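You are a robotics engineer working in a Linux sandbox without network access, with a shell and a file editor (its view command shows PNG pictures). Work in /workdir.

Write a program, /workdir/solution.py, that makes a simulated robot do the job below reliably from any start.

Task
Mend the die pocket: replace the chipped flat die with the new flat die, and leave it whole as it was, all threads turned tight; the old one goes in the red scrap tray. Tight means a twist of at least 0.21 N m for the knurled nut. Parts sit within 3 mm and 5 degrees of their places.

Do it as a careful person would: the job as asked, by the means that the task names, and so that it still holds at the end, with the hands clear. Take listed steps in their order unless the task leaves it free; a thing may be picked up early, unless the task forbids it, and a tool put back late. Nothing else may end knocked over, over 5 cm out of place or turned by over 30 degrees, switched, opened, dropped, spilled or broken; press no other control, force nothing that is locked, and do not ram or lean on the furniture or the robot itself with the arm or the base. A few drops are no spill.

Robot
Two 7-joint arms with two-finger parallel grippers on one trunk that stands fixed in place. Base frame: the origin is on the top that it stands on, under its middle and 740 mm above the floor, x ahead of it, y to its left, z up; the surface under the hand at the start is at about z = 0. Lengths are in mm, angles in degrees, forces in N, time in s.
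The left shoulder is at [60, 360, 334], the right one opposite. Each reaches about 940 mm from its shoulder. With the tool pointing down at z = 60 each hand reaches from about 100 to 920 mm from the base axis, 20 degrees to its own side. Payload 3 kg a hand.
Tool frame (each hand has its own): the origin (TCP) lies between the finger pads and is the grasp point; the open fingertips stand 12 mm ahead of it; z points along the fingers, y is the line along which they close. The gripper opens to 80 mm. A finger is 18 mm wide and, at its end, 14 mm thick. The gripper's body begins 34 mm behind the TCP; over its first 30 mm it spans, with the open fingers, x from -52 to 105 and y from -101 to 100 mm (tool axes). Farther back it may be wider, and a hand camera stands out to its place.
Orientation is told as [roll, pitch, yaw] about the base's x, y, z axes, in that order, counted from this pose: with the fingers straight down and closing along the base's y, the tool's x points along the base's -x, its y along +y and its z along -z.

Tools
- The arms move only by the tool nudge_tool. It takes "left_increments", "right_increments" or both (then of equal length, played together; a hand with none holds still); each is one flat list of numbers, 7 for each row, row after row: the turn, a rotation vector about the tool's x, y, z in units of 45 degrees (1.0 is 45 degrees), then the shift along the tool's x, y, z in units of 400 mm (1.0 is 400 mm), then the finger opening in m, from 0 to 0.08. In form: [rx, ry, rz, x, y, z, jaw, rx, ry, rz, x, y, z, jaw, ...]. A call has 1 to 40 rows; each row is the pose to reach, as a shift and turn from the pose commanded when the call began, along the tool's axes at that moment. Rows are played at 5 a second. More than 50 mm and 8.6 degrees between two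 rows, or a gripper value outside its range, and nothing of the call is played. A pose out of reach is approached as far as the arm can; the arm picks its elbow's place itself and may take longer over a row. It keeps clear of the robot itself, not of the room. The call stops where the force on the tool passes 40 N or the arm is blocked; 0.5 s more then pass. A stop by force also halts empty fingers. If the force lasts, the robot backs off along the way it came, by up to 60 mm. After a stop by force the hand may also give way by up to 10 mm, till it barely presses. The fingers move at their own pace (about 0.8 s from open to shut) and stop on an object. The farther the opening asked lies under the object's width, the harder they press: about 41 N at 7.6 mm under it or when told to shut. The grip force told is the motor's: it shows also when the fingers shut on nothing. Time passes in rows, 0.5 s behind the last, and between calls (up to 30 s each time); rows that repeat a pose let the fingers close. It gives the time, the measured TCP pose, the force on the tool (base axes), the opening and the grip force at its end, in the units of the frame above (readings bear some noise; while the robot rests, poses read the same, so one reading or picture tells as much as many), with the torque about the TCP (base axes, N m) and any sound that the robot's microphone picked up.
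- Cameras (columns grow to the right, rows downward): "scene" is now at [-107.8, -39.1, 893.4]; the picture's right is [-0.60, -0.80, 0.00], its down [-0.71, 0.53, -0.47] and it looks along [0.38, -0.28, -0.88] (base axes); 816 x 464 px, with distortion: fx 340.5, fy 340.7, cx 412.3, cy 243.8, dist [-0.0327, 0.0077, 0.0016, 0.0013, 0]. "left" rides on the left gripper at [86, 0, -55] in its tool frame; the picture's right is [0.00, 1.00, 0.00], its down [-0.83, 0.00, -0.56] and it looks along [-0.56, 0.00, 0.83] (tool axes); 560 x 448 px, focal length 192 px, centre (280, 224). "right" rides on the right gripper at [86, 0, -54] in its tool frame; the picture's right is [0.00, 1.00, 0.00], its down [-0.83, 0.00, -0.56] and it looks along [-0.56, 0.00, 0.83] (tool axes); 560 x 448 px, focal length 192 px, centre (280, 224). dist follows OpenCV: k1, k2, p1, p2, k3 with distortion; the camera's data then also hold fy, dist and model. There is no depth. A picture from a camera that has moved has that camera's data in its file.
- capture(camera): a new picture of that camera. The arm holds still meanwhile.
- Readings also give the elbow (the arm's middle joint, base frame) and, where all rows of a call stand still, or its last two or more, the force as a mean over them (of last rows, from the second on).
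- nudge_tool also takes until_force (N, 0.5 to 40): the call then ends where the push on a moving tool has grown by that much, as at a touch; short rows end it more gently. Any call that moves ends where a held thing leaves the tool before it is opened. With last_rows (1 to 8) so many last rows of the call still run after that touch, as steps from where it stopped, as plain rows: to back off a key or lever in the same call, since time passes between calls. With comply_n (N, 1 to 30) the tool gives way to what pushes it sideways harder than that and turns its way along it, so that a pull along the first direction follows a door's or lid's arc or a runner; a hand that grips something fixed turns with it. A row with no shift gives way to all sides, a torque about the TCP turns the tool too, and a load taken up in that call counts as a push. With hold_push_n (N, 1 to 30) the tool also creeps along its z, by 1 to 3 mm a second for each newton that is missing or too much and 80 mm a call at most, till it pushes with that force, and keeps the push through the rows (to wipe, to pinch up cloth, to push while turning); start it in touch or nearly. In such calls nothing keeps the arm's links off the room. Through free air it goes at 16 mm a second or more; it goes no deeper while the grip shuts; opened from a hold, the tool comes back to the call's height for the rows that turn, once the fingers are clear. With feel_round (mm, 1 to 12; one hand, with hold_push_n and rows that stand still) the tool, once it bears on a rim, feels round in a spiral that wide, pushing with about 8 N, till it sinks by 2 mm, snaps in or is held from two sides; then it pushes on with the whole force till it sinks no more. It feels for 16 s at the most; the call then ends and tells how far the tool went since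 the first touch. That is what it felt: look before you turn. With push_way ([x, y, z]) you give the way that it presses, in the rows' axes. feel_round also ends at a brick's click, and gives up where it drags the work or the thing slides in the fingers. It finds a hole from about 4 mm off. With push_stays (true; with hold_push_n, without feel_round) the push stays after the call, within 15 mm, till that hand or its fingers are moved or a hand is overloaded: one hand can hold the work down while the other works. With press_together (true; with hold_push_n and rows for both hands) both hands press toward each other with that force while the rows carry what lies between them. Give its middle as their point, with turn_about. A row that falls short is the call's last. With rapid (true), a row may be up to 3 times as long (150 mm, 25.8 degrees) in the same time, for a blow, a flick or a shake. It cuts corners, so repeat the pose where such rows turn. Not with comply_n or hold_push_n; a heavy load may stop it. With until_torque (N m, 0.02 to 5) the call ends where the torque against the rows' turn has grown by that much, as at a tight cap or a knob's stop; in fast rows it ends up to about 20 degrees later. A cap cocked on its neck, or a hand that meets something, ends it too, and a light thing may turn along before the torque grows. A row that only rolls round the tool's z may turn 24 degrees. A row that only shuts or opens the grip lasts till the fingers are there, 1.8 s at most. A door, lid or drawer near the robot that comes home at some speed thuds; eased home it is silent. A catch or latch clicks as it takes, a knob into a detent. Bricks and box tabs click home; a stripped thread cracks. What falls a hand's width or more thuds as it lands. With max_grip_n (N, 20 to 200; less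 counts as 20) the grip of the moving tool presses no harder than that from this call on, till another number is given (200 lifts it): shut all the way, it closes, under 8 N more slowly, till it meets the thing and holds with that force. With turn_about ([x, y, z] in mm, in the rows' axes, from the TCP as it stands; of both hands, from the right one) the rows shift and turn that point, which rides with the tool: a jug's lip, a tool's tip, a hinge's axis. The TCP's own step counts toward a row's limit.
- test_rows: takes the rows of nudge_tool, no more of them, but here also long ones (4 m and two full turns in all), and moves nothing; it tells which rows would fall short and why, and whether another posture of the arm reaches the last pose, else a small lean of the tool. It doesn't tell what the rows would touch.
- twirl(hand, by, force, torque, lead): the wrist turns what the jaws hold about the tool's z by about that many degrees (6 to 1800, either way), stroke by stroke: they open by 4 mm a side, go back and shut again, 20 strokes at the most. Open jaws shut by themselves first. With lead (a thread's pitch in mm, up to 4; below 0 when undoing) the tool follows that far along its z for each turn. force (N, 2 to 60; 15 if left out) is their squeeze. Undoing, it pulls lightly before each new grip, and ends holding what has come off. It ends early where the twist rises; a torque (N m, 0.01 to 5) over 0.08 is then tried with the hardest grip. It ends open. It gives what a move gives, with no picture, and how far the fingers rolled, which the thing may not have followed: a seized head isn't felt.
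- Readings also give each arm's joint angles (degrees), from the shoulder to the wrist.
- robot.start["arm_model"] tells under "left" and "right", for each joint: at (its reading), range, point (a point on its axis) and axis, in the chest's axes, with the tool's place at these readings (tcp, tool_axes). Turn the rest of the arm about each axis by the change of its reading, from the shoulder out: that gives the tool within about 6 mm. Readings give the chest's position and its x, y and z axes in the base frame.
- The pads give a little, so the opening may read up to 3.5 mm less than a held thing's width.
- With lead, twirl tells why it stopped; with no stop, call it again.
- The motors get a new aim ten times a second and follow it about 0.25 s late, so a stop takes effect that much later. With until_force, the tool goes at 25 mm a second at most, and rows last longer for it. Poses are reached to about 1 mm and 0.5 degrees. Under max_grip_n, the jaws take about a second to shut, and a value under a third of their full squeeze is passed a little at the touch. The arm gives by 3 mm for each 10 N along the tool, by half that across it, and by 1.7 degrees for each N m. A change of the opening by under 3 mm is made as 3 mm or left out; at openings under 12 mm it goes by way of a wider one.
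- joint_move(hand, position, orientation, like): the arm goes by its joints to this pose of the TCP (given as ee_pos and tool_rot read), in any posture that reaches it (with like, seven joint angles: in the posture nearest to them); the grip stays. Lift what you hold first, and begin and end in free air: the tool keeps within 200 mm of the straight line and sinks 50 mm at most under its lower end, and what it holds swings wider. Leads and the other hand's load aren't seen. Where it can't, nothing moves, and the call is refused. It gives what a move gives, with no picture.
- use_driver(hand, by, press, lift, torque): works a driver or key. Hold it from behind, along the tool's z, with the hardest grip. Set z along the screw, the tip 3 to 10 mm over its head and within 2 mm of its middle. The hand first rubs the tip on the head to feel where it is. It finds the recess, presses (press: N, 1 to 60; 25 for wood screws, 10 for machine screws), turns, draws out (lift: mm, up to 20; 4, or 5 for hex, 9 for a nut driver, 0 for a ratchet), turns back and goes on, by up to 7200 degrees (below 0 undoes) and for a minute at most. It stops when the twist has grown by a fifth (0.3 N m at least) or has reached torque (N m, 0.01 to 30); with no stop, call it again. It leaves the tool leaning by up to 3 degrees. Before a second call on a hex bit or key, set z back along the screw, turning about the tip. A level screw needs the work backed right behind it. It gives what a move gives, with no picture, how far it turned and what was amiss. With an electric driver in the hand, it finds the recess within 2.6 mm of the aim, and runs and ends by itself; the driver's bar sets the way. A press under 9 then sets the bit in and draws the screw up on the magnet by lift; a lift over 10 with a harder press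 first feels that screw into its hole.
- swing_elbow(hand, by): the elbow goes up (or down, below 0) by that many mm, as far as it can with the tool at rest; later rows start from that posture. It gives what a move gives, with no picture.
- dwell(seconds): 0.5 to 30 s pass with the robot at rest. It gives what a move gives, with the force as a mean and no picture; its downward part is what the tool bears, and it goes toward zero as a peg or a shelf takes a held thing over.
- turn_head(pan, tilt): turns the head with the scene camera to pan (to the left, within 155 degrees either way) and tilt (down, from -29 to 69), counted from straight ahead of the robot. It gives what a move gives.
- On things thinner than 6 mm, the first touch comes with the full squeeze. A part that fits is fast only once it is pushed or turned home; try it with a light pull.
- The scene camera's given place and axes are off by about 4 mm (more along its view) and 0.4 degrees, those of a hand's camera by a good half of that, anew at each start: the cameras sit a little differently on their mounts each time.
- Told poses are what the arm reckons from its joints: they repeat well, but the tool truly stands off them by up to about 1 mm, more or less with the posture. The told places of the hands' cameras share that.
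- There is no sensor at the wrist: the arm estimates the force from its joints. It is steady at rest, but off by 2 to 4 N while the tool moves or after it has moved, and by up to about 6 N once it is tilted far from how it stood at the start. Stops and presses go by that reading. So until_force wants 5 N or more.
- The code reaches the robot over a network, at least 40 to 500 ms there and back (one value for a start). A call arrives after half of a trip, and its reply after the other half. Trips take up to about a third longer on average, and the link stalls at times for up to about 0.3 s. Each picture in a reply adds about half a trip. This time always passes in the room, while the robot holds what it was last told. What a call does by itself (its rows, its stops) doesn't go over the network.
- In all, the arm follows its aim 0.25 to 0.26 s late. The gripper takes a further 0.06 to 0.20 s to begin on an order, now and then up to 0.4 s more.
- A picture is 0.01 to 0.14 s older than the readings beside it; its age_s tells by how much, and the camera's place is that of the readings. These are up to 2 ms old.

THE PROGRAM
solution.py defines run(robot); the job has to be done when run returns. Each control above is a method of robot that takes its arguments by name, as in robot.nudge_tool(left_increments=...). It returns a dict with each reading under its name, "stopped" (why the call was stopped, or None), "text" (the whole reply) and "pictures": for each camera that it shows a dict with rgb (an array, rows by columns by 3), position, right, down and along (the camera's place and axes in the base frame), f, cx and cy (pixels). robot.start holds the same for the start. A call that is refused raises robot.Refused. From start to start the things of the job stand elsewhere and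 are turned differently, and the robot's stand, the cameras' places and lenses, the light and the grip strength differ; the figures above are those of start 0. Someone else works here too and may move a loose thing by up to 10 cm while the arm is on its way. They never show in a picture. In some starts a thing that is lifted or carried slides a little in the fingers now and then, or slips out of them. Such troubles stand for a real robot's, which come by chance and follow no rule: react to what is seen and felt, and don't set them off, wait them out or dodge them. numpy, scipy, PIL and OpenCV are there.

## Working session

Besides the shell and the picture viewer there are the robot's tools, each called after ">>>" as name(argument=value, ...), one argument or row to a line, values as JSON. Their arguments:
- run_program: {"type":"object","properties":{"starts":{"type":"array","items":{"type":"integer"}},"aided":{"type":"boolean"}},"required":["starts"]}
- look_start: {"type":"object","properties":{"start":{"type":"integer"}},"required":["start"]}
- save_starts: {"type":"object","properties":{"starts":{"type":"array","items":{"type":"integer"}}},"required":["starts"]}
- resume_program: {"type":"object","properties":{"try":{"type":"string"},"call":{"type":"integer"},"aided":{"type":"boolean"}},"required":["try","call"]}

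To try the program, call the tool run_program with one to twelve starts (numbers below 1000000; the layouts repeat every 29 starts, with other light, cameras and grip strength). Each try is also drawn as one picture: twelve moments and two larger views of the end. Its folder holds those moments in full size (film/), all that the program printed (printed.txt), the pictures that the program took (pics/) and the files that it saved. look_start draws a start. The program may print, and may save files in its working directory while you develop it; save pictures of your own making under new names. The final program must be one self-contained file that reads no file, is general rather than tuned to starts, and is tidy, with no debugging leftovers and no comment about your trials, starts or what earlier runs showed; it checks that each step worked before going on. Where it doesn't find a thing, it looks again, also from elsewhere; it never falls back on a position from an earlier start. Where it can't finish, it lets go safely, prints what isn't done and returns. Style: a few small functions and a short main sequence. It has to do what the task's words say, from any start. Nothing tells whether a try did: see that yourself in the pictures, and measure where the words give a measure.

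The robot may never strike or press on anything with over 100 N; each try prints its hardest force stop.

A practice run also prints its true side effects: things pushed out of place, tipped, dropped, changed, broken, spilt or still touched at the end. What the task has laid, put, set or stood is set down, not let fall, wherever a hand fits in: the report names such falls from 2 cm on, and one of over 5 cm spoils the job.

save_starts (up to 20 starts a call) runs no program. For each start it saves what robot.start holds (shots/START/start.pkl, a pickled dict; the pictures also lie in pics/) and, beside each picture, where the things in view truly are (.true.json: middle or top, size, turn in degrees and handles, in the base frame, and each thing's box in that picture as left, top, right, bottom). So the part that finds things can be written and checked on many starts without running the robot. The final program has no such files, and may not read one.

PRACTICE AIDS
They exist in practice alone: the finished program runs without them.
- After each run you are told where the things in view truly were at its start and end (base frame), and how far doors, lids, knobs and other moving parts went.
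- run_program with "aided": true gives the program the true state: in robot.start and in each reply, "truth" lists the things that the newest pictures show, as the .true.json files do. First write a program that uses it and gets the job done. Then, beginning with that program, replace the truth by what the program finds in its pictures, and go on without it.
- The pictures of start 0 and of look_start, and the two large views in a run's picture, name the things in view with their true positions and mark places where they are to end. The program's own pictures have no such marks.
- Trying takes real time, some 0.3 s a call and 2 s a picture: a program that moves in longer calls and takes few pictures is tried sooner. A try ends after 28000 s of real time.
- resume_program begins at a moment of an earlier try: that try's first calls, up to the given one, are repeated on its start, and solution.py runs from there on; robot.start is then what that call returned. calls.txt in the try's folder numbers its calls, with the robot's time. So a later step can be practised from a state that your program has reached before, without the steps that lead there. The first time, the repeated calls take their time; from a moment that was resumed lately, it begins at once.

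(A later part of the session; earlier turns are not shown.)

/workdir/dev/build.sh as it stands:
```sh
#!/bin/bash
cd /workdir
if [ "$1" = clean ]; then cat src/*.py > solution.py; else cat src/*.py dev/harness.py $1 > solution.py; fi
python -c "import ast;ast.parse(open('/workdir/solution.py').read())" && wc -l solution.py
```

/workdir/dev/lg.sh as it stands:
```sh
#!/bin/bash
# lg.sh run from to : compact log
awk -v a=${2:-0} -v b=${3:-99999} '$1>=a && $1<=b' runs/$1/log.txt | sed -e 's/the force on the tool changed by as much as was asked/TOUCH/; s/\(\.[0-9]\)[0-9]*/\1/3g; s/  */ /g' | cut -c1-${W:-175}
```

>>> run_program(
  starts=[7017,289,318],
  aided=true,
)

```text
start 7017: the program ran to its end; ended at 1067 s after 859 calls; force stops 1, the hardest at 40 N; side effects: none; picture: runs/048_start7017/film.png
truly, at the start (base frame, mm): die pocket middle [181.0, -90.0, 37.0], turned -121.0 degrees; flat die middle [65.0, -240.0, 17.0], turned -20.0 degrees; die clamp middle [212.0, -70.0, 56.0], turned -121.0 degrees; die clamp middle [178.0, -127.0, 56.0], turned -121.0 degrees; knurled nut middle [211.0, -70.0, 70.0], turned -121.0 degrees; knurled nut middle [178.0, -127.0, 70.0], turned -121.0 degrees; chipped flat die middle [175.0, -87.0, 33.0], turned -121.0 degrees; red scrap tray top [300.0, 130.0, 4.0], turned -90.0 degrees; leaflet middle [543.0, -13.0, 133.0], turned -95.0 degrees; leaflet middle [841.0, -120.0, 133.0], turned 90.0 degrees; job card middle [820.0, -560.0, 0.0], turned 77.0 degrees; job card middle [560.0, 320.0, 0.0], turned -103.0 degrees; scrap tray middle [300.0, 130.0, 15.0], turned -90.0 degrees
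truly, at the end (base frame, mm): die pocket middle [181.0, -88.0, 37.0], turned -120.0 degrees; flat die middle [176.0, -86.0, 33.0], turned -120.0 degrees; die clamp middle [213.0, -69.0, 56.0], turned -120.0 degrees; die clamp middle [180.0, -125.0, 56.0], turned -120.0 degrees; knurled nut middle [212.0, -68.0, 70.0], turned 156.0 degrees; knurled nut middle [179.0, -125.0, 70.0], turned -125.0 degrees; chipped flat die middle [301.0, 130.0, 21.0], turned -89.0 degrees; red scrap tray top [300.0, 130.0, 4.0], turned -90.0 degrees
[168] Trying again: the nut slipped out of the fingers.
[479] Trying again: stopped in row 13 (left hand): the force on the tool passed its limit at 40 N (the readings are from after the stop); the commanded pose is now the measured one.
[852] The die pocket is mended.
calls 859 views 93 tests 404 clock 1067 wall 707 cpu 73

start 289: the program ran to its end; ended at 1694 s after 1050 calls; force stops 1, the hardest at 40 N; side effects: none; picture: runs/048_start289/film.png
truly, at the start (base frame, mm): die pocket middle [181.0, -90.0, 37.0], turned -121.0 degrees; flat die middle [65.0, -240.0, 17.0], turned -20.0 degrees; die clamp middle [212.0, -70.0, 56.0], turned -121.0 degrees; die clamp middle [178.0, -127.0, 56.0], turned -121.0 degrees; knurled nut middle [211.0, -70.0, 70.0], turned -121.0 degrees; knurled nut middle [178.0, -127.0, 70.0], turned -121.0 degrees; chipped flat die middle [175.0, -87.0, 33.0], turned -121.0 degrees; red scrap tray top [300.0, 130.0, 4.0], turned -90.0 degrees; leaflet middle [543.0, -13.0, 133.0], turned -95.0 degrees; leaflet middle [841.0, -120.0, 133.0], turned 90.0 degrees; job card middle [820.0, -560.0, 0.0], turned 77.0 degrees; scrap tray middle [300.0, 130.0, 15.0], turned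 -90.0 degrees; job card middle [560.0, 320.0, 0.0], turned -103.0 degrees
truly, at the end (base frame, mm): die pocket middle [182.0, -87.0, 37.0], turned -121.0 degrees; flat die middle [177.0, -84.0, 33.0], turned -121.0 degrees; die clamp middle [214.0, -68.0, 56.0], turned -120.0 degrees; die clamp middle [180.0, -125.0, 56.0], turned -121.0 degrees; knurled nut middle [213.0, -67.0, 70.0], turned -12.0 degrees; knurled nut middle [179.0, -124.0, 70.0], turned -126.0 degrees; chipped flat die middle [302.0, 130.0, 21.0], turned -90.0 degrees; red scrap tray top [300.0, 130.0, 4.0], turned -90.0 degrees
[369] Trying again: stopped in row 12 (left hand): the arm was blocked (arm near the robot's body); the commanded pose is now the measured one.
[513] Trying again: stopped in row 3 (left hand): the arm was blocked (arm near the robot's body); the commanded pose is now the measured one.
[612] Trying again: stopped in row 17 (left hand): the force on the tool passed its limit at 40 N (the readings are from after the stop); the commanded pose is now the measured one.
[770] Trying again: the nut slipped out of the fingers.
[1039] The die pocket is mended.
calls 1050 views 118 tests 506 clock 1694 wall 969 cpu 87

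start 318: the program ran to its end; ended at 1141 s after 946 calls; force stops 0; side effects: none; picture: runs/048_start318/film.png
truly, at the start (base frame, mm): die pocket middle [181.0, -90.0, 37.0], turned -121.0 degrees; flat die middle [65.0, -240.0, 17.0], turned -20.0 degrees; die clamp middle [212.0, -70.0, 56.0], turned -121.0 degrees; die clamp middle [178.0, -127.0, 56.0], turned -121.0 degrees; knurled nut middle [211.0, -70.0, 70.0], turned -121.0 degrees; knurled nut middle [178.0, -127.0, 70.0], turned -121.0 degrees; chipped flat die middle [175.0, -87.0, 33.0], turned -121.0 degrees; red scrap tray top [300.0, 130.0, 4.0], turned -90.0 degrees; leaflet middle [543.0, -13.0, 133.0], turned -95.0 degrees; leaflet middle [841.0, -120.0, 133.0], turned 90.0 degrees; job card middle [560.0, 320.0, 0.0], turned -103.0 degrees; job card middle [820.0, -560.0, 0.0], turned 77.0 degrees; scrap tray middle [300.0, 130.0, 15.0], turned -90.0 degrees
truly, at the end (base frame, mm): die pocket middle [182.0, -88.0, 37.0], turned -121.0 degrees; flat die middle [176.0, -84.0, 33.0], turned -121.0 degrees; die clamp middle [213.0, -68.0, 56.0], turned -121.0 degrees; die clamp middle [179.0, -124.0, 56.0], turned -122.0 degrees; knurled nut middle [212.0, -68.0, 70.0], turned 145.0 degrees; knurled nut middle [178.0, -124.0, 70.0], turned -124.0 degrees; chipped flat die middle [299.0, 112.0, 14.0], turned -91.0 degrees; red scrap tray top [300.0, 130.0, 4.0], turned -90.0 degrees
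[235] Trying again: the chipped die slipped out of the fingers.
[940] The die pocket is mended.
calls 946 views 109 tests 450 clock 1140 wall 749 cpu 83
```

```bash
cd /workdir && dev/build.sh clean && cmp solution.py /tmp/final_v1.py && echo same; ls; wc -l solution.py src/*
```

```text
1329 solution.py
same
dev
pics
runs
shots
solution.py
src
start0
  1329 solution.py
   228 src/1_shapes.py
   216 src/2_vision.py
    77 src/3_bench.py
   215 src/4_arm.py
   593 src/5_job.py
  2658 total
```

```bash
cd /workdir && cat dev/ev.sh; dev/ev.sh 048_start7017 465 485; dev/ev.sh 048_start289 595 615
```

```text
#!/bin/bash
# ev.sh run from to : log without tests, level travel and all but the best of each batch of fits
W=${W:-215} /workdir/dev/lg.sh $1 $2 $3 | grep -v 'test:' | python3 -c "
import sys,re
best=None
def flush():
    global best
    if best: print(best[1],end='')
    best=None
for l in sys.stdin:
    m=re.match(r'\s*(\d+) \d+ fit (.*?) views (\[.*?\]) q ([\d.]+)',l)
    if m:
        key=m.group(2)+m.group(3); q=float(m.group(4))
        if best and best[2]!=key: flush()
        if not best or q>best[0]: best=(q,l,key)
        continue
    flush()
    if re.search(r'move . \d+ (\{.until_force.: 10\} )?\[[-\d.]+, [-\d.]+, (1[278]\d|2[34]\d|39\d|40\d)\.',l) and 'stopped' not in l and 'reach' not in l: continue
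    print(re.sub(r'\{.until_force.: (\d+)\}',r'uf\1',l).replace('; the commanded pose','|'),end='')
flush()"
 477 511 move l 1 uf10 [171.5, -258.6, 88.1] [-0.1, -14.9, -134.9] F [0.3, 0.2, -0.9] Mz 0.0 gap 0.0 37.0 J 63 33 16 115 10 25 -68 
 478 514 move l 8 uf6 [172.1, -259.5, 47.5] [-0.1, -14.9, -135.4] F [-0.2, -1.0, -0.3] Mz -0.0 gap 0.0 36.1 J 63 38 16 114 9 22 -69 stopped in row 6 (left hand): TOUCH| now lies on 
 479 517 move l 37 {'hold_push_n': 10, 'push_way': [0.2571327931546963, 0.0016866435833651217, 0.9]} [194.1, -274.5, 47.1] [0.0, -12.3, -134.9] F [0.1, 1.1, 2.2] Mz -0.0 gap 0.0 0.1 J 65 40 12 108 6 26 -67 stopped i
 479 517 PRINT Trying again: stopped in row 13 (left hand): the force on the tool passed its limit at 40 N (the readings are from after the stop)| is now the measured one.
 479 517 BACK_OFF new die
 481 519 move l 2 [193.7, -273.4, 88.4] [0.1, -12.3, -134.9] F [0.4, -1.2, -0.9] Mz -0.0 gap 0.0 0.0 J 60 36 17 110 2 29 -63 
 482 520 move l 2 [194.1, -273.7, 89.3] [0.1, -12.4, -134.9] F [0.0, -0.9, -0.4] Mz -0.0 gap 28.1 0.0 J 60 36 17 110 2 29 -63 
 483 520 fit new die views [43] q 0.30 (139.0 -246.4 17.0 | -23.3 0.0 0.0) moved [-2.3 -0.9 0. ] ERR [-20. 10.6 -0. ] yaw 0.7 tilt 0 
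 483 520 FIND new die (194.1 -273.7 89.3 | -134.9 -12.4 0.1)
 610 760 move l 2 uf10 [143.9, -233.5, 88.3] [0.2, -15.1, -135.1] F [-0.5, 1.4, 0.3] Mz 0.2 gap 0.0 34.7 J 91 29 -9 120 38 26 -86 
 611 764 move l 8 uf6 [144.4, -235.0, 48.0] [0.2, -15.1, -135.1] F [0.7, 1.0, -0.1] Mz 0.4 gap 0.0 35.3 J 88 34 -5 118 41 23 -88 stopped in row 8 (left hand): TOUCH| now lies on the
 612 768 move l 37 {'hold_push_n': 10, 'push_way': [0.26050450864264835, -0.00337012840533836, 0.9]} [184.4, -249.7, 47.6] [-0.1, -10.6, -134.8] F [-0.5, 0.5, 1.5] Mz 0.2 gap 0.0 0.0 J 89 38 -10 112 33 28 -83 stoppe
 612 768 PRINT Trying again: stopped in row 17 (left hand): the force on the tool passed its limit at 40 N (the readings are from after the stop)| is now the measured one.
 612 768 BACK_OFF new die
 614 770 move l 2 [183.7, -249.4, 89.1] [-0.1, -10.6, -134.8] F [-0.7, 0.7, -1.6] Mz 0.1 gap 0.0 0.1 J 78 31 0 115 18 29 -73 
 615 772 move l 2 [183.9, -249.8, 89.2] [-0.1, -10.6, -134.8] F [-0.8, 0.6, -1.0] Mz 0.1 gap 28.2 0.0 J 78 31 0 115 18 29 -73 
```

```bash
cd /workdir && cat src/5_job.py
```

```text
# ---------------------------------------------------------------- the job

SURE, GOOD, FAIR = .68, .55, .42                        # qualities of a fit; a fair one does for what was expected
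FLAT, FREE = (4, 4, 0, 0, 0, 4), (4, 4, 4, 5, 5, 5)     # how a thing may differ from a guess
HELD = (1.5, .3, 2, .3, 3, .3)                          # and how it may shift between the fingers
LOOKOUTS = [(330, -300), (120, -200), (330, 0), (330, 300), (420, -480), (120, 200)]
PITCHES = (0, 10, -10, 20, -20, 35, -35, 45, -45, 55)       # how the hand may lean on a part
ALONGS = np.array((0, 4, -4, 8, -8, 15, -15, 25, -25, 36, -36))     # and how far from its middle it may take it

Grip = namedtuple('Grip', 'cost awkward arm pose width opening')
Stage = namedtuple('Stage', 'poses strain')             # what gives its hand poses, and how awkward they may be
Goal = namedtuple('Goal', 'host seats')                 # poses on a thing, any of which will do
TABLE = Goal(None, [])


class Job:
    def __init__(self, robot):
        self.robot, self.bench, self.random = robot, Bench(), np.random.default_rng(0)
        self.arms = [Arm(robot, side, self.bench) for side in ('left', 'right')]
        self.arm, self.tray_home = self.arms[0], None

    # ------------------------------------------------------------ looking

    def overview(self):
        """The table from above, with the arms out of the way."""
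        for arm in self.arms:
            arm.park()
        self.robot.turn_head(pan=0, tilt=66)
        picture = self.robot.capture(camera='scene')['pictures']['scene']
        return View(picture, told_pose(picture))

    def survey(self):
        """Find the things from above, choose the arm for the pocket, and take a close look with its camera."""
        bench, overview = self.bench, self.overview()
        bench.measure(overview)
        for thing in (bench.pocket, bench.tray, bench.new_die):
            thing.place(next(bench.guesses(thing, [overview], True)))
        work = [bench.pocket.pose @ frame(x, 0, 60, yaw) for x in (-35, 35) for yaw in range(0, 360, 20)]
        self.arms.sort(key=lambda arm: arm.strain(work).clip(0, 100).sum())
        views = self.find(bench.pocket, bench.pocket.pose)
        self.calibrate(views)
        self.read_label(views)
        for thing in (bench.new_die, bench.tray):
            self.find(thing, thing.pose)
        self.tray_home = bench.tray.pose
        return True

    def calibrate(self, views):
        """Work out from pictures of the whole pocket how the camera sits on the hand."""
        arm, pocket = self.arm, self.bench.pocket
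        fit = refine(Thing('', WHOLE), views, [], pocket.pose, FLAT, mount_give=arm.mount_give)
        pocket.place(fit.pose)
        arm.camera, arm.mount_give = arm.camera @ fit.mount, (0,) * 6
        for view in views:
            view.pose = view.pose @ fit.mount

    def read_label(self, views):
        """The new die goes in the way round that the old one's label shows."""
        die = self.bench.old_die
        faces = [face for view in views if (face := view.face(die.pose, die, (26, 44))) is not None]
        self.bench.new_die.mark = Mark(np.median(faces, axis=0), 3, .5)

    def look_round(self, place):
        """Pictures of a place from four sides, or from as near to it as the hand gets."""
        arm, views = self.arm, []
        inward = (HUB - place) / max(np.linalg.norm(HUB - place), 1)
        for wrist in np.array((-135, -45, 45, 135)) * (1 if arm.polar(arm.pose)[3] < 0 else -1):
            for shift, z in product((0, 40, 80, 130, 200), (125, 180)):
                pose = arm.upright(place + shift * inward, z, wrist)
                if arm.strain(pose) < 70 and arm.room(pose, arm.jaw) > 10 and arm.route(pose):
                    arm.travel(pose)
                    views.append(arm.look())
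                    break
        return views

    def spot(self, thing, views, hunch):
        """The best fit of a thing that may be anywhere in these pictures, but is likeliest to be near this pose."""
        best = Fit(0, np.eye(4), np.eye(4))
        for lying in (True, False)[:1 + thing.loose] if views else ():
            for guess in chain([thing.pose, hunch], self.bench.guesses(thing, views, lying)):
                flips = [thing.rested(pose) if lying else pose for pose in guess @ FLIPS[:4 if thing.loose else 2]]
                for give in np.outer((1, 2), FLAT if lying else FREE):
                    fit = self.bench.fit(thing, views, flips, give, mount_give=self.arm.mount_give)
                    doubt = (.08 * (not lying) + .15 * self.bench.floats(thing, fit.pose)
                             + np.clip(apart(fit.pose, hunch) - 100, 0, 300) / 1200)
                    if fit.quality - doubt > best.quality:
                        best = fit._replace(quality=fit.quality - doubt)
                    if best.quality > SURE:
                        return best
        return best

    def hunches(self, thing, first):
        """Where to look for a thing: at this pose, where it seems to be from above, and all over the table."""
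        yield first
        if not self.arm.load:
            yield from self.bench.guesses(thing, [self.overview()], True)
        yield from (frame(*place) for place in LOOKOUTS)

    def find(self, thing, first):
        """Look round until the thing is seen from close by, or else settle for the best sighting."""
        hunches, seen, sightings = self.hunches(thing, first), [], []
        while (hunch := next(hunches, None)) is not None:
            if any(apart(hunch, other) < 60 for other in seen):
                continue
            seen.append(hunch)
            views = self.look_round(hunch[:2, 3])
            for host in (self.bench.pocket, self.bench.tray) if thing.fell else ():     # it may have knocked them aside
                if apart(host.pose, hunch) < 170 and (fit := self.spot(host, views, host.pose)).quality > SURE:
                    host.place(fit.pose)
            fit = self.spot(thing, views, hunch)
            if fit.quality > FAIR and apart(fit.pose, hunch) < 120:
                sightings.append((fit, views))
                if thing.is_at(fit.pose, 8, 10) or fit.quality > (GOOD if apart(fit.pose, hunch) < 60 else SURE):
                    break
            if fit.quality > .3:
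                hunches = chain([fit.pose], hunches)
        if not sightings:
            raise GiveUp(f'the {thing.name} is nowhere to be seen')
        fit, views = max(sightings, key=lambda sighting: sighting[0].quality)
        self.bench.settle(thing, fit.pose)
        return views

    def confirm(self, thing, views, least=FAIR):
        """Whether the pictures show the thing about where it is thought to be. If so, its pose is put right."""
        before, flips = thing.pose, FLIPS[:1 if thing.mark is None else 4 if thing.falls else 2]
        fit = self.bench.fit(thing, views, before @ flips, FLAT if thing.tip(before) < 2 else FREE, .1,
                             mount_give=self.arm.mount_give)
        if fit.quality < least or np.linalg.norm(fit.pose[:3, 3] - before[:3, 3]) > 6:
            return False
        self.bench.settle(thing, fit.pose)
        return True

    def track(self, thing, view=None, least=FAIR):
        """Make sure of a thing and of what it rests on. False if the hand had to go and look for one of them."""
        view = view or self.arm.look()
        for each in filter(None, (thing.host, thing)):
            if not self.confirm(each, [view], least if each.loose else GOOD):
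                self.find(each, self.arm.pose)
                return False
        return True

    def check_hold(self, view):
        """See how the part sits in the fingers; it may have slid down."""
        arm, part = self.arm, self.arm.load
        guesses = [raised(part.pose, -slide) for slide in (0, 3, 6)]
        fit = self.bench.fit(part, [view], guesses, HELD, axes=arm.pose[:3, :3])
        if fit.quality > FAIR:
            part.place(fit.pose, arm)

    # ------------------------------------------------------------ planning

    def pinches(self, part):
        """Hand poses from above that have the part between the fingers, each with its width there and a cost."""
        up, depth, options = part.pose[2, :3], part.depth(part.pose), []
        spins = np.degrees(np.arctan2(up[1], up[0])) + np.arange(0, 90, 15) if part.round else [0]
        for spin, quarter in product(spins, QUARTERS):
            upright = part.pose @ frame(yaw=spin) @ quarter
            length, width, height = part.half @ abs(quarter[:3, :3])
            if upright[2, 2] > .5 and abs(upright[2, 1]) < .75 and 10 * part.round < width < 30:
                deep, shallow = (4, 9) if part.round else (np.clip(height - 4, 4, 21), height + 5.5)
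                for along, pitch, lift in product(ALONGS[abs(ALONGS) <= max(length - 7, 4)], PITCHES, (deep, shallow)):
                    pose = upright @ frame(along, 0, max(lift, 13.7 + abs(pitch) / 13 - depth), pitch=pitch)
                    if tilt(pose) < 58 and (lift == deep or abs(along) < 20):
                        lean = 1.5 * tilt(pose) + 100 * abs(pose[2, 1])
                        options.append((pose, 2 * width, abs(along) + 2 * width + lean + 60 * (lift > deep)))
        return map(np.array, zip(*options))

    def grips(self, arm, part):
        """The ways to take the part that touch nothing else."""
        poses, widths, costs = self.pinches(part)
        strains, helper = arm.strain(poses), arm is not self.arms[0]
        costs += strains / 2 + 1000 * helper
        costs += self.random.uniform(0, 40 * max(len(part.trail) - 2, 0), len(costs))      # to get out of a rut
        awkward = (strains > 75) | (abs(poses[:, 2, 1]) > .5) | (helper and part.host is self.bench.pocket)
        for k in np.flatnonzero(strains < 100):
            for opening in widths[k] + (16, 7):
                if arm.room(poses[k], opening, part if part.round else None) > .6:
                    yield Grip(costs[k], awkward[k], arm, poses[k], widths[k], opening)
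                    break

    def onto_seats(self, goal, arm, part, hold):
        """Hand poses, with their costs, that bring the part, held like this, to the goal."""
        if arm.load and arm.balked or goal.host is self.bench.pocket and arm is not self.arms[0]:
            return [], []
        poses = (goal.host.pose @ np.array(goal.seats)[:, None] @ part.twins).reshape(-1, 4, 4) @ np.linalg.inv(hold)
        return poses, np.repeat(np.arange(len(goal.seats)), len(part.twins))

    def onto_table(self, spots, turns, tip, arm, part, hold):
        """The same for the table, with at most so many turns left and so far to tip."""
        poses, costs = [], []
        for pitch in PITCHES:
            lying = frame(pitch=pitch) @ hold
            if part.turns_left(lying) <= turns and part.tip(lying) < tip:
                poses += list(spots[arm][0] @ frame(*((0, 0, part.depth(lying)) - lying[:3, 3]), pitch=pitch))
                costs += list(spots[arm][1] + abs(pitch) + 3 * part.tip(lying))
        return np.array(poses), np.array(costs)

    def spots(self, arm, part, goal):
        """Free places on the table, each at all turns, with costs. They suit this arm and the one that goes on."""
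        bench, taker = self.bench, self.arms[0]
        if goal.host is bench.tray:
            taker = min(self.arms, key=lambda arm: max(arm.strain(bench.tray.pose @ FLIPS[:2]).min(), 60))
        poses = np.array([frame(*spot) for spot in bench.spots])[:, None] @ SPINS[::2]
        own, later = (each.strain(poses).clip(0, 200).reshape(-1, 4, 3) for each in (arm, taker))
        room = np.min([clearance(poses[:, 0], [Box(frame(), np.zeros(3))], obstacles) - margin for obstacles, margin
                       in ((bench.around(part), part.half[0]), (bench.fixtures[1:], 60))], axis=0)
        distance = np.linalg.norm(bench.spots - bench.pocket.pose[:3, 3], axis=1)
        costs = 2 * (60 - room).clip(0) + (200 - distance).clip(0) + distance / 4 + 1000 * (room < 30)
        costs += 2 * later.mean((1, 2)) + own.min((1, 2)) + (180 - room).clip(0) * (part.turns_left(part.pose) > 0)
        costs += (abs(bench.spots[:, 1]) - 300).clip(0) / 2         # well away from the table's edges
        costs += sum(40 * (np.linalg.norm(bench.spots - used, axis=1) < 70) for used in part.trail)
        best = []
        for k in np.argsort(costs):
            if len(best) < 7 and (np.linalg.norm(bench.spots[best] - bench.spots[k], axis=1) > 70).all():
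                best.append(k)
        return poses[best].reshape(-1, 4, 4), (costs[best, None] + np.tile(later[best].max(1), 4) / 2).ravel()

    def stages(self, part, goal):
        """Where to take a part, by preference: to the goal, or to the table, as near the right way up as can be."""
        spots = {arm: self.spots(arm, part, goal) for arm in self.arms}
        return ([Stage(partial(self.onto_seats, goal), strain) for strain in (50, 88) if goal.host] +
                [Stage(partial(self.onto_table, spots, *limits), 70) for limits in ((0, 8), (0, 28), (1, 8), (2, 8))])

    def releases(self, stage, arm, part, grip, leeway=0):
        """The best hand poses at which the part, taken with the hand at grip, can be let go at this stage."""
        hold = relative(grip, part.pose)
        poses, costs = stage.poses(arm, part, hold)
        if not len(poses):
            return []
        strains, width = arm.strain(poses), 2 * (part.half[0] if part.round else part.half @ abs(hold[1, :3]))
        costs = costs + strains + abs(arm.polar(poses)[:, 3] - arm.polar(grip)[3]) / 20
        fine = (strains < stage.strain + leeway) & (tilt(poses) < 58 + leeway / 4)
        for obstacles in (self.bench.fixtures[:1], self.bench.obstacles(part)):     # the table alone is quick to test
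            if fine.any():
                fine[fine] = clearance(poses[fine], hand_boxes(width + 8), obstacles) > .5 - leeway / 30
        return list(poses[fine][costs[fine].argsort()[:12]])

    def can_reach(self, pose):
        return self.arm.route(raised(pose, HOVER), pose) is not None

    def choose_grip(self, part, goal):
        """A grip from which the part can be taken on, if there is one. The other arm helps if need be."""
        grips = sorted((grip for arm in self.arms for grip in self.grips(arm, part)), key=lambda grip: grip.cost)
        refused = set()
        for awkward, stage, (k, grip) in product((False, True), self.stages(part, goal), enumerate(grips)):
            if grip.awkward != awkward or k in refused:
                continue
            if releases := self.releases(stage, grip.arm, part, grip.pose):
                self.use(grip.arm)
                if not self.can_reach(grip.pose):
                    refused.add(k)
                elif any(map(self.can_reach, releases)):
                    return grip
        return None

    def slides(self, arm, part):
        """Shifts, the best first, by which the part can slide to where it is easier to take; lengthwise is safest."""
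< truncated lines 260-274 >
...sorted(options, key=lambda option: option[0]) if cost < 280]

    def choose_drag(self, arm, part):
        """A path on which the shut fingers, pressing on the part's top, can slide it, best ending upright."""
        top = part.pose[2, 3] + part.depth(frame(roll=180) @ part.pose) + 12
        alongs = (0,) if part.round else (0, .95, -.95)
        places = [part.pose @ frame(along * (part.half[0] - part.half[1])) for along in alongs]
        touches = np.array([frame(*place[:2, 3], top, *angles) for place, *angles
                            in product(places, range(0, 360, 15), (0, 15, 30, -15, -30), (0, 20, -20))])
        costs = arm.strain(touches) + tilt(touches) + 1000 * (arm.room(touches, 0, part) < 2)
        touches = list(filter(self.can_reach, touches[np.argsort(costs)[:min(np.sum(costs < 160), 40)]]))
        for shift, touch in product(self.slides(arm, part) if touches else (), touches):
            for end in (shift @ frame(*touch[:3, 3], yaw_of(touch)), shift @ touch):
                if arm.room(end, 0, part) > 2:
                    drag = [touch, *arm.between(touch, end, 5, 4)]
                    if arm.room(drag, 0, part).min() > 2 and arm.route(raised(touch, HOVER), *drag[::4], end):
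                        return drag
        return None

    def choose_release(self, part, goal):
        for stage in self.stages(part, goal):
            for release in self.releases(stage, self.arm, part, self.arm.pose, leeway=20):
                if self.can_reach(release):
                    return release
        raise Mishap(f'there is no place to put the {part.name}')

    # ------------------------------------------------------------ handling

    def use(self, arm):
        if arm is not self.arm:
            self.arm.park()
            self.arm = arm

    def drag(self, part):
        """Slide a part that no hand can take out of its corner."""
        for arm in self.arms:
            self.use(arm)
            if drag := self.choose_drag(arm, part):
                break
        else:
            raise GiveUp(f'the {part.name} lies where no hand can take it')
        arm.jaw = 0
        arm.travel(raised(drag[0], HOVER))
        arm.lower(drag[0])
        arm.press(drag[:1] * 4 + drag, 10)
        part.trail.append(part.pose[:3, 3])
        part.place(frame(*(drag[-1] - drag[0])[:3, 3]) @ part.pose)
        self.back_off(part)

    def approach(self, part, pose, opening):
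        """Bring the open fingers round the part, following it if it is a little off. False if it has been moved."""
        arm, before = self.arm, part.pose
        arm.jaw = opening
        arm.travel(raised(pose, HOVER))
        if not self.track(part) or not part.is_at(before, 6, 6):
            arm.snags.append(pose)
            return False
        hold = relative(pose, before)
        if part.round:
            pose = frame(*(part.pose - before)[:3, 3]) @ pose
        else:
            pose = min(part.pose @ part.twins @ np.linalg.inv(hold), key=arm.miss)
        arm.move(raised(pose, HOVER))
        arm.descend(pose)
        if not self.confirm(part, [arm.look()]) or np.linalg.norm((relative(arm.pose, part.pose) - hold)[:3, 3]) > 4:
            raise arm.snag(f'the {part.name} is not between the fingers')
        return True

    def lift(self, part, width):
        """Shut the fingers on the part and raise it. False if it is fast."""
        arm, start, hold = self.arm, self.arm.pose, relative(self.arm.pose, part.pose)
        arm.set_jaw(0)
        if not width - 4.5 < arm.gap < width + 2:
            raise arm.snag(f'the fingers did not close on the {part.name}')
        hold[1, 3] = 0
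        arm.load, arm.load_gap, arm.due, arm.balked = part, arm.gap, part.pose, False
        part.place(arm.pose @ hold, arm)
        if arm.move(raised(arm.pose, HOVER), until_force=13 if part.round else 22):
            arm.move(start, 3)
            self.let_go(arm.due)
            return False
        self.check_hold(arm.look())
        return True

    def let_go(self, pose):
        part, self.arm.load = self.arm.load, None
        self.bench.settle(part, pose)
        part.fell = False
        self.arm.set_jaw(self.arm.gap + 10)

    def put(self, part, goal):
        """Set the part down at the goal, or on the table if it has to be taken anew, and see where it rests."""
        arm = self.arm
        release = self.choose_release(part, goal)
        target = release @ part.offset
        host = self.bench.host_at(target)
        seat = relative(host.pose, target) if host else None
        arm.travel(raised(release, HOVER))
        view = arm.look()
        self.check_hold(view)
        if host and not self.track(host, view):
            return
        arm.due = target = host.pose @ seat if host else target
        release = target @ np.linalg.inv(part.offset)
        arm.move(raised(release, HOVER))
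        arm.lower(release)
        self.press_home(part, target)
        self.let_go(target)
        part.trail.append(target[:3, 3])
        arm.move(raised(arm.pose, HOVER))
        self.track(part)

    def press_home(self, part, target):
        """If the part bears too high up, it has slid in the fingers or it rests on a rim and has to be felt in."""
        for attempt in range(3):
            if part.pose[2, 3] > target[2, 3] + 1.5:
                self.check_hold(self.arm.look())
            if part.pose[2, 3] < target[2, 3] + 3.5:
                return
            if attempt < 2:
                self.arm.press([self.arm.pose] * 3, 8, feel_round=3)
        self.arm.balked = True
        raise Mishap(f'the {part.name} does not go down into its place')

    def has_arrived(self, part, goal):
        if part.host is not goal.host or goal.host and part.fell:
            return False
        if goal.host is self.bench.pocket:
            return part.is_at(goal.host.pose @ goal.seats[0], 2.5, 4.5)
        return part.pose[2, 3] - part.depth(part.pose) < 7

    def carry(self, part, goal):
        """Take the part one stage nearer to the goal. True once it is there."""
        if not self.arm.load:
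            if self.has_arrived(part, goal):
                part.trail.clear()
                return True
            grip = self.choose_grip(part, goal)
            if grip is None and part.fell and part.host is goal.host is self.bench.tray:
                part.fell = False       # no hand fits in to set it down anew
            elif grip is None:
                self.drag(part)
            if grip is None or not self.approach(part, grip.pose, grip.opening):
                return False
            if not self.lift(part, grip.width):
                raise Mishap(f'the {part.name} does not come free')
        self.put(part, goal)
        return False

    def persist(self, step, *arguments):
        """Repeat a step until it has worked; after a mishap, back off and look for the step's part again first."""
        shaken = False
        for _ in range(30):
            try:
                if shaken:
                    self.back_off(*arguments[:1])
                if shaken or not self.arm.load:
                    self.arm.unwind()
                shaken = False
                if step(*arguments):
                    for arm in self.arms:
                        arm.snags.clear()
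                    return
            except (Mishap, self.robot.Refused) as mishap:
                print(f'Trying again: {mishap}.')
                shaken = True
        raise GiveUp('it failed again and again')

    def back_off(self, part=None):
        arm = self.arm
        if not arm.load and arm.gap > 1.5:
            arm.set_jaw(max(arm.jaw, arm.gap + 8))
        with suppress(Mishap):
            arm.rise()
        if part and not arm.load:
            arm.set_jaw(max(arm.jaw, 28))
            self.track(part, least=SURE)

    # ------------------------------------------------------------ threads

    def around(self, nut, yaw):
        return frame(*nut.pose[:2, 3], nut.pose[2, 3] + 4, yaw)

    def choose_stroke(self, nut):
        """The hand's yaw round the nut and the widest anticlockwise swing that it can make from there."""
        arm = self.arm
        for span in (160, 115, 69, 46):
            swings = [[self.around(nut, yaw + turn) for turn in np.linspace(0, span, 8)] for yaw in range(0, 360, 12)]
            swings = [swing for swing in swings if arm.strain(swing).max() < 100 and arm.room(swing, 40, nut).min() > .6
                      and arm.polar(swing[0])[3] < arm.polar(swing[-1])[3]]
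            for swing in sorted(swings, key=lambda swing: arm.strain(swing).max())[:3]:
                if arm.route(raised(swing[0], HOVER), swing[0], swing[-1]):
                    return yaw_of(swing[0]), span
        raise GiveUp('there is no room to turn the nut')

    def turn(self, nut, yaw, span, total):
        """Turn the nut anticlockwise by the total angle, in strokes from this yaw that are no wider than the span."""
        arm, count = self.arm, int(np.ceil(abs(total) / span))
        for _ in range(count):
            arm.move(self.around(nut, yaw), 1.8)
            arm.roll(0, total / count)
            if not 24 < arm.gap < 30:
                raise Mishap('the fingers did not close on the nut')
            nut.offset = raised(nut.seat, np.clip(self.height(nut) + total / count / 360 * PITCH, 0, THREAD))
            arm.roll(40, -total / count)

    def height(self, nut):
        return nut.offset[2, 3] - nut.seat[2, 3]

    def on_stud(self, nut):
        return nut.host is self.bench.pocket and nut.is_at(nut.host.pose @ raised(nut.seat, THREAD / 2), THREAD, 8)

    def unscrew(self, nut):
        """Undo the nut until it lifts off its stud."""
        if self.arm.load or not self.on_stud(nut):
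            return True
        yaw, span = self.choose_stroke(nut)
        if not self.approach(nut, self.around(nut, yaw), 44):
            return False
        self.turn(nut, yaw, span, 360 * (THREAD - self.height(nut)) / PITCH + 230)
        return self.lift(nut, 28)

    def screw_on(self, nut):
        """Set the nut on its stud, run it down, and tighten it until the wrist has twice felt ample twist."""
        arm, pocket = self.arms[0], self.bench.pocket
        if self.arm.load or nut.fell or not self.on_stud(nut):
            self.persist(self.carry, nut, Goal(pocket, [raised(nut.seat, THREAD)]))
        yaw, span = self.choose_stroke(nut)
        if not self.approach(nut, self.around(nut, yaw + span), 44):
            return False
        self.turn(nut, yaw + span, span, -360 * self.height(nut) / PITCH)
        checks = []
        while checks[-2:] != [True, True]:
            if len(checks) > 15:
                raise Mishap('the nut does not get tight')
            arm.move(self.around(nut, yaw + span), 1.8)
            checks.append(arm.twist(min(span, 120), 1.4 * TIGHT))
            arm.move(self.around(nut, yaw + span), 1.8)
            self.turn(nut, yaw + span, span, -45)       # on to where the fingers slide on the knurl
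        arm.move(raised(arm.pose, HOVER))
        self.track(nut)
        return nut.is_at(pocket.pose @ nut.seat, 2, 4)

    # ------------------------------------------------------------ finishing

    def choose_shove(self, home):
        """A hold on the tray's wall by which a hand can slide it to this pose."""
        tray, options = self.bench.tray, []
        walls = [frame(yaw=yaw) @ frame(0, reach, 8) for yaw, reach in zip(range(0, 360, 90), (47, 77) * 2)]
        for arm, wall, along, flip in product(self.arms, walls, (0, 20, -20), FLIPS[:2]):
            hold = wall @ frame(along) @ flip
            path = [tray.pose @ hold, *arm.between(tray.pose @ hold, home @ hold)]
            room = min(arm.room(path[0], 22)[0], arm.room(path, 22, tray, self.bench.old_die).min(), 8)
            if room > 2:
                options.append((arm.strain(path).max() - 10 * room, arm, hold, path))
        for _, arm, hold, path in sorted(options, key=lambda option: option[0]):
            self.use(arm)
            if arm.route(raised(path[0], HOVER), *path):
                return hold
        raise GiveUp('no hand can slide the scrap tray back')

    def return_tray(self):
        """Slide the tray back if a part that slipped has knocked it aside."""
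        tray = self.bench.tray
        if not any(thing.falls for thing in self.bench.things):
            return True
        self.find(tray, tray.pose)
        if tray.is_at(self.tray_home, 25, 15):
            return True
        home = max(self.tray_home @ tray.twins, key=lambda pose: relative(pose, tray.pose)[0, 0])
        hold = self.choose_shove(home)
        if self.approach(tray, tray.pose @ hold, 22):
            self.arm.set_jaw(0)
            self.arm.move(home @ hold, until_force=12)
            tray.place(tray.rested(self.arm.pose @ np.linalg.inv(hold)))
            self.back_off()
        return False

    def inspect(self):
        bench = self.bench
        views = self.find(bench.pocket, bench.pocket.pose)
        for part in (bench.new_die, *bench.clamps, *bench.nuts):
            if not (self.confirm(part, views) and part.is_at(bench.pocket.pose @ part.seat, 3, 5)):
                raise GiveUp(f'the {part.name} does not seem to sit in its place')
        return True

    def withdraw(self):
        """Set down what is still in the hand, and take the hand away."""
        arm = self.arm
        if arm.load:
            arm.move(raised(arm.pose, -arm.pose[2, 3]), until_force=6)
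            self.let_go(arm.load.pose)
        self.back_off()
        arm.park()
        return True


def run(robot):
    job = Job(robot)
    bench = job.bench
    in_tray = Goal(bench.tray, [frame(x, 0, z, yaw, roll=roll) for (z, roll), yaw, x
                                in product(((8, 0), (1, 90)), (0, 25, -25), (0, 18, -18))])
    steps = [('find the pocket, the tray and the new die', job.survey)]
    for nut in bench.nuts:
        steps += [('undo a nut', job.unscrew, nut), ('lay a nut aside', job.carry, nut, TABLE)]
    steps += [('lay a clamp aside', job.carry, clamp, TABLE) for clamp in bench.clamps]
    steps += [('put the chipped die in the scrap tray', job.carry, bench.old_die, in_tray)]
    steps += [(f'put the {part.name} in its place', job.carry, part, Goal(bench.pocket, [part.seat]))
              for part in (bench.new_die, *bench.clamps)]
    steps += [('screw a nut on tight', job.screw_on, nut) for nut in bench.nuts]
    steps += [('leave the scrap tray in its place', job.return_tray), ('check the whole pocket', job.inspect)]
    try:
        while steps:
            job.persist(*steps[0][1:])
            steps.pop(0)
        print('The die pocket is mended.')
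    except GiveUp as reason:
        print(f'Stopped: {reason}. Not done: {"; ".join(step[0] for step in steps)}.')
    with suppress(GiveUp):
        job.persist(job.withdraw)
```

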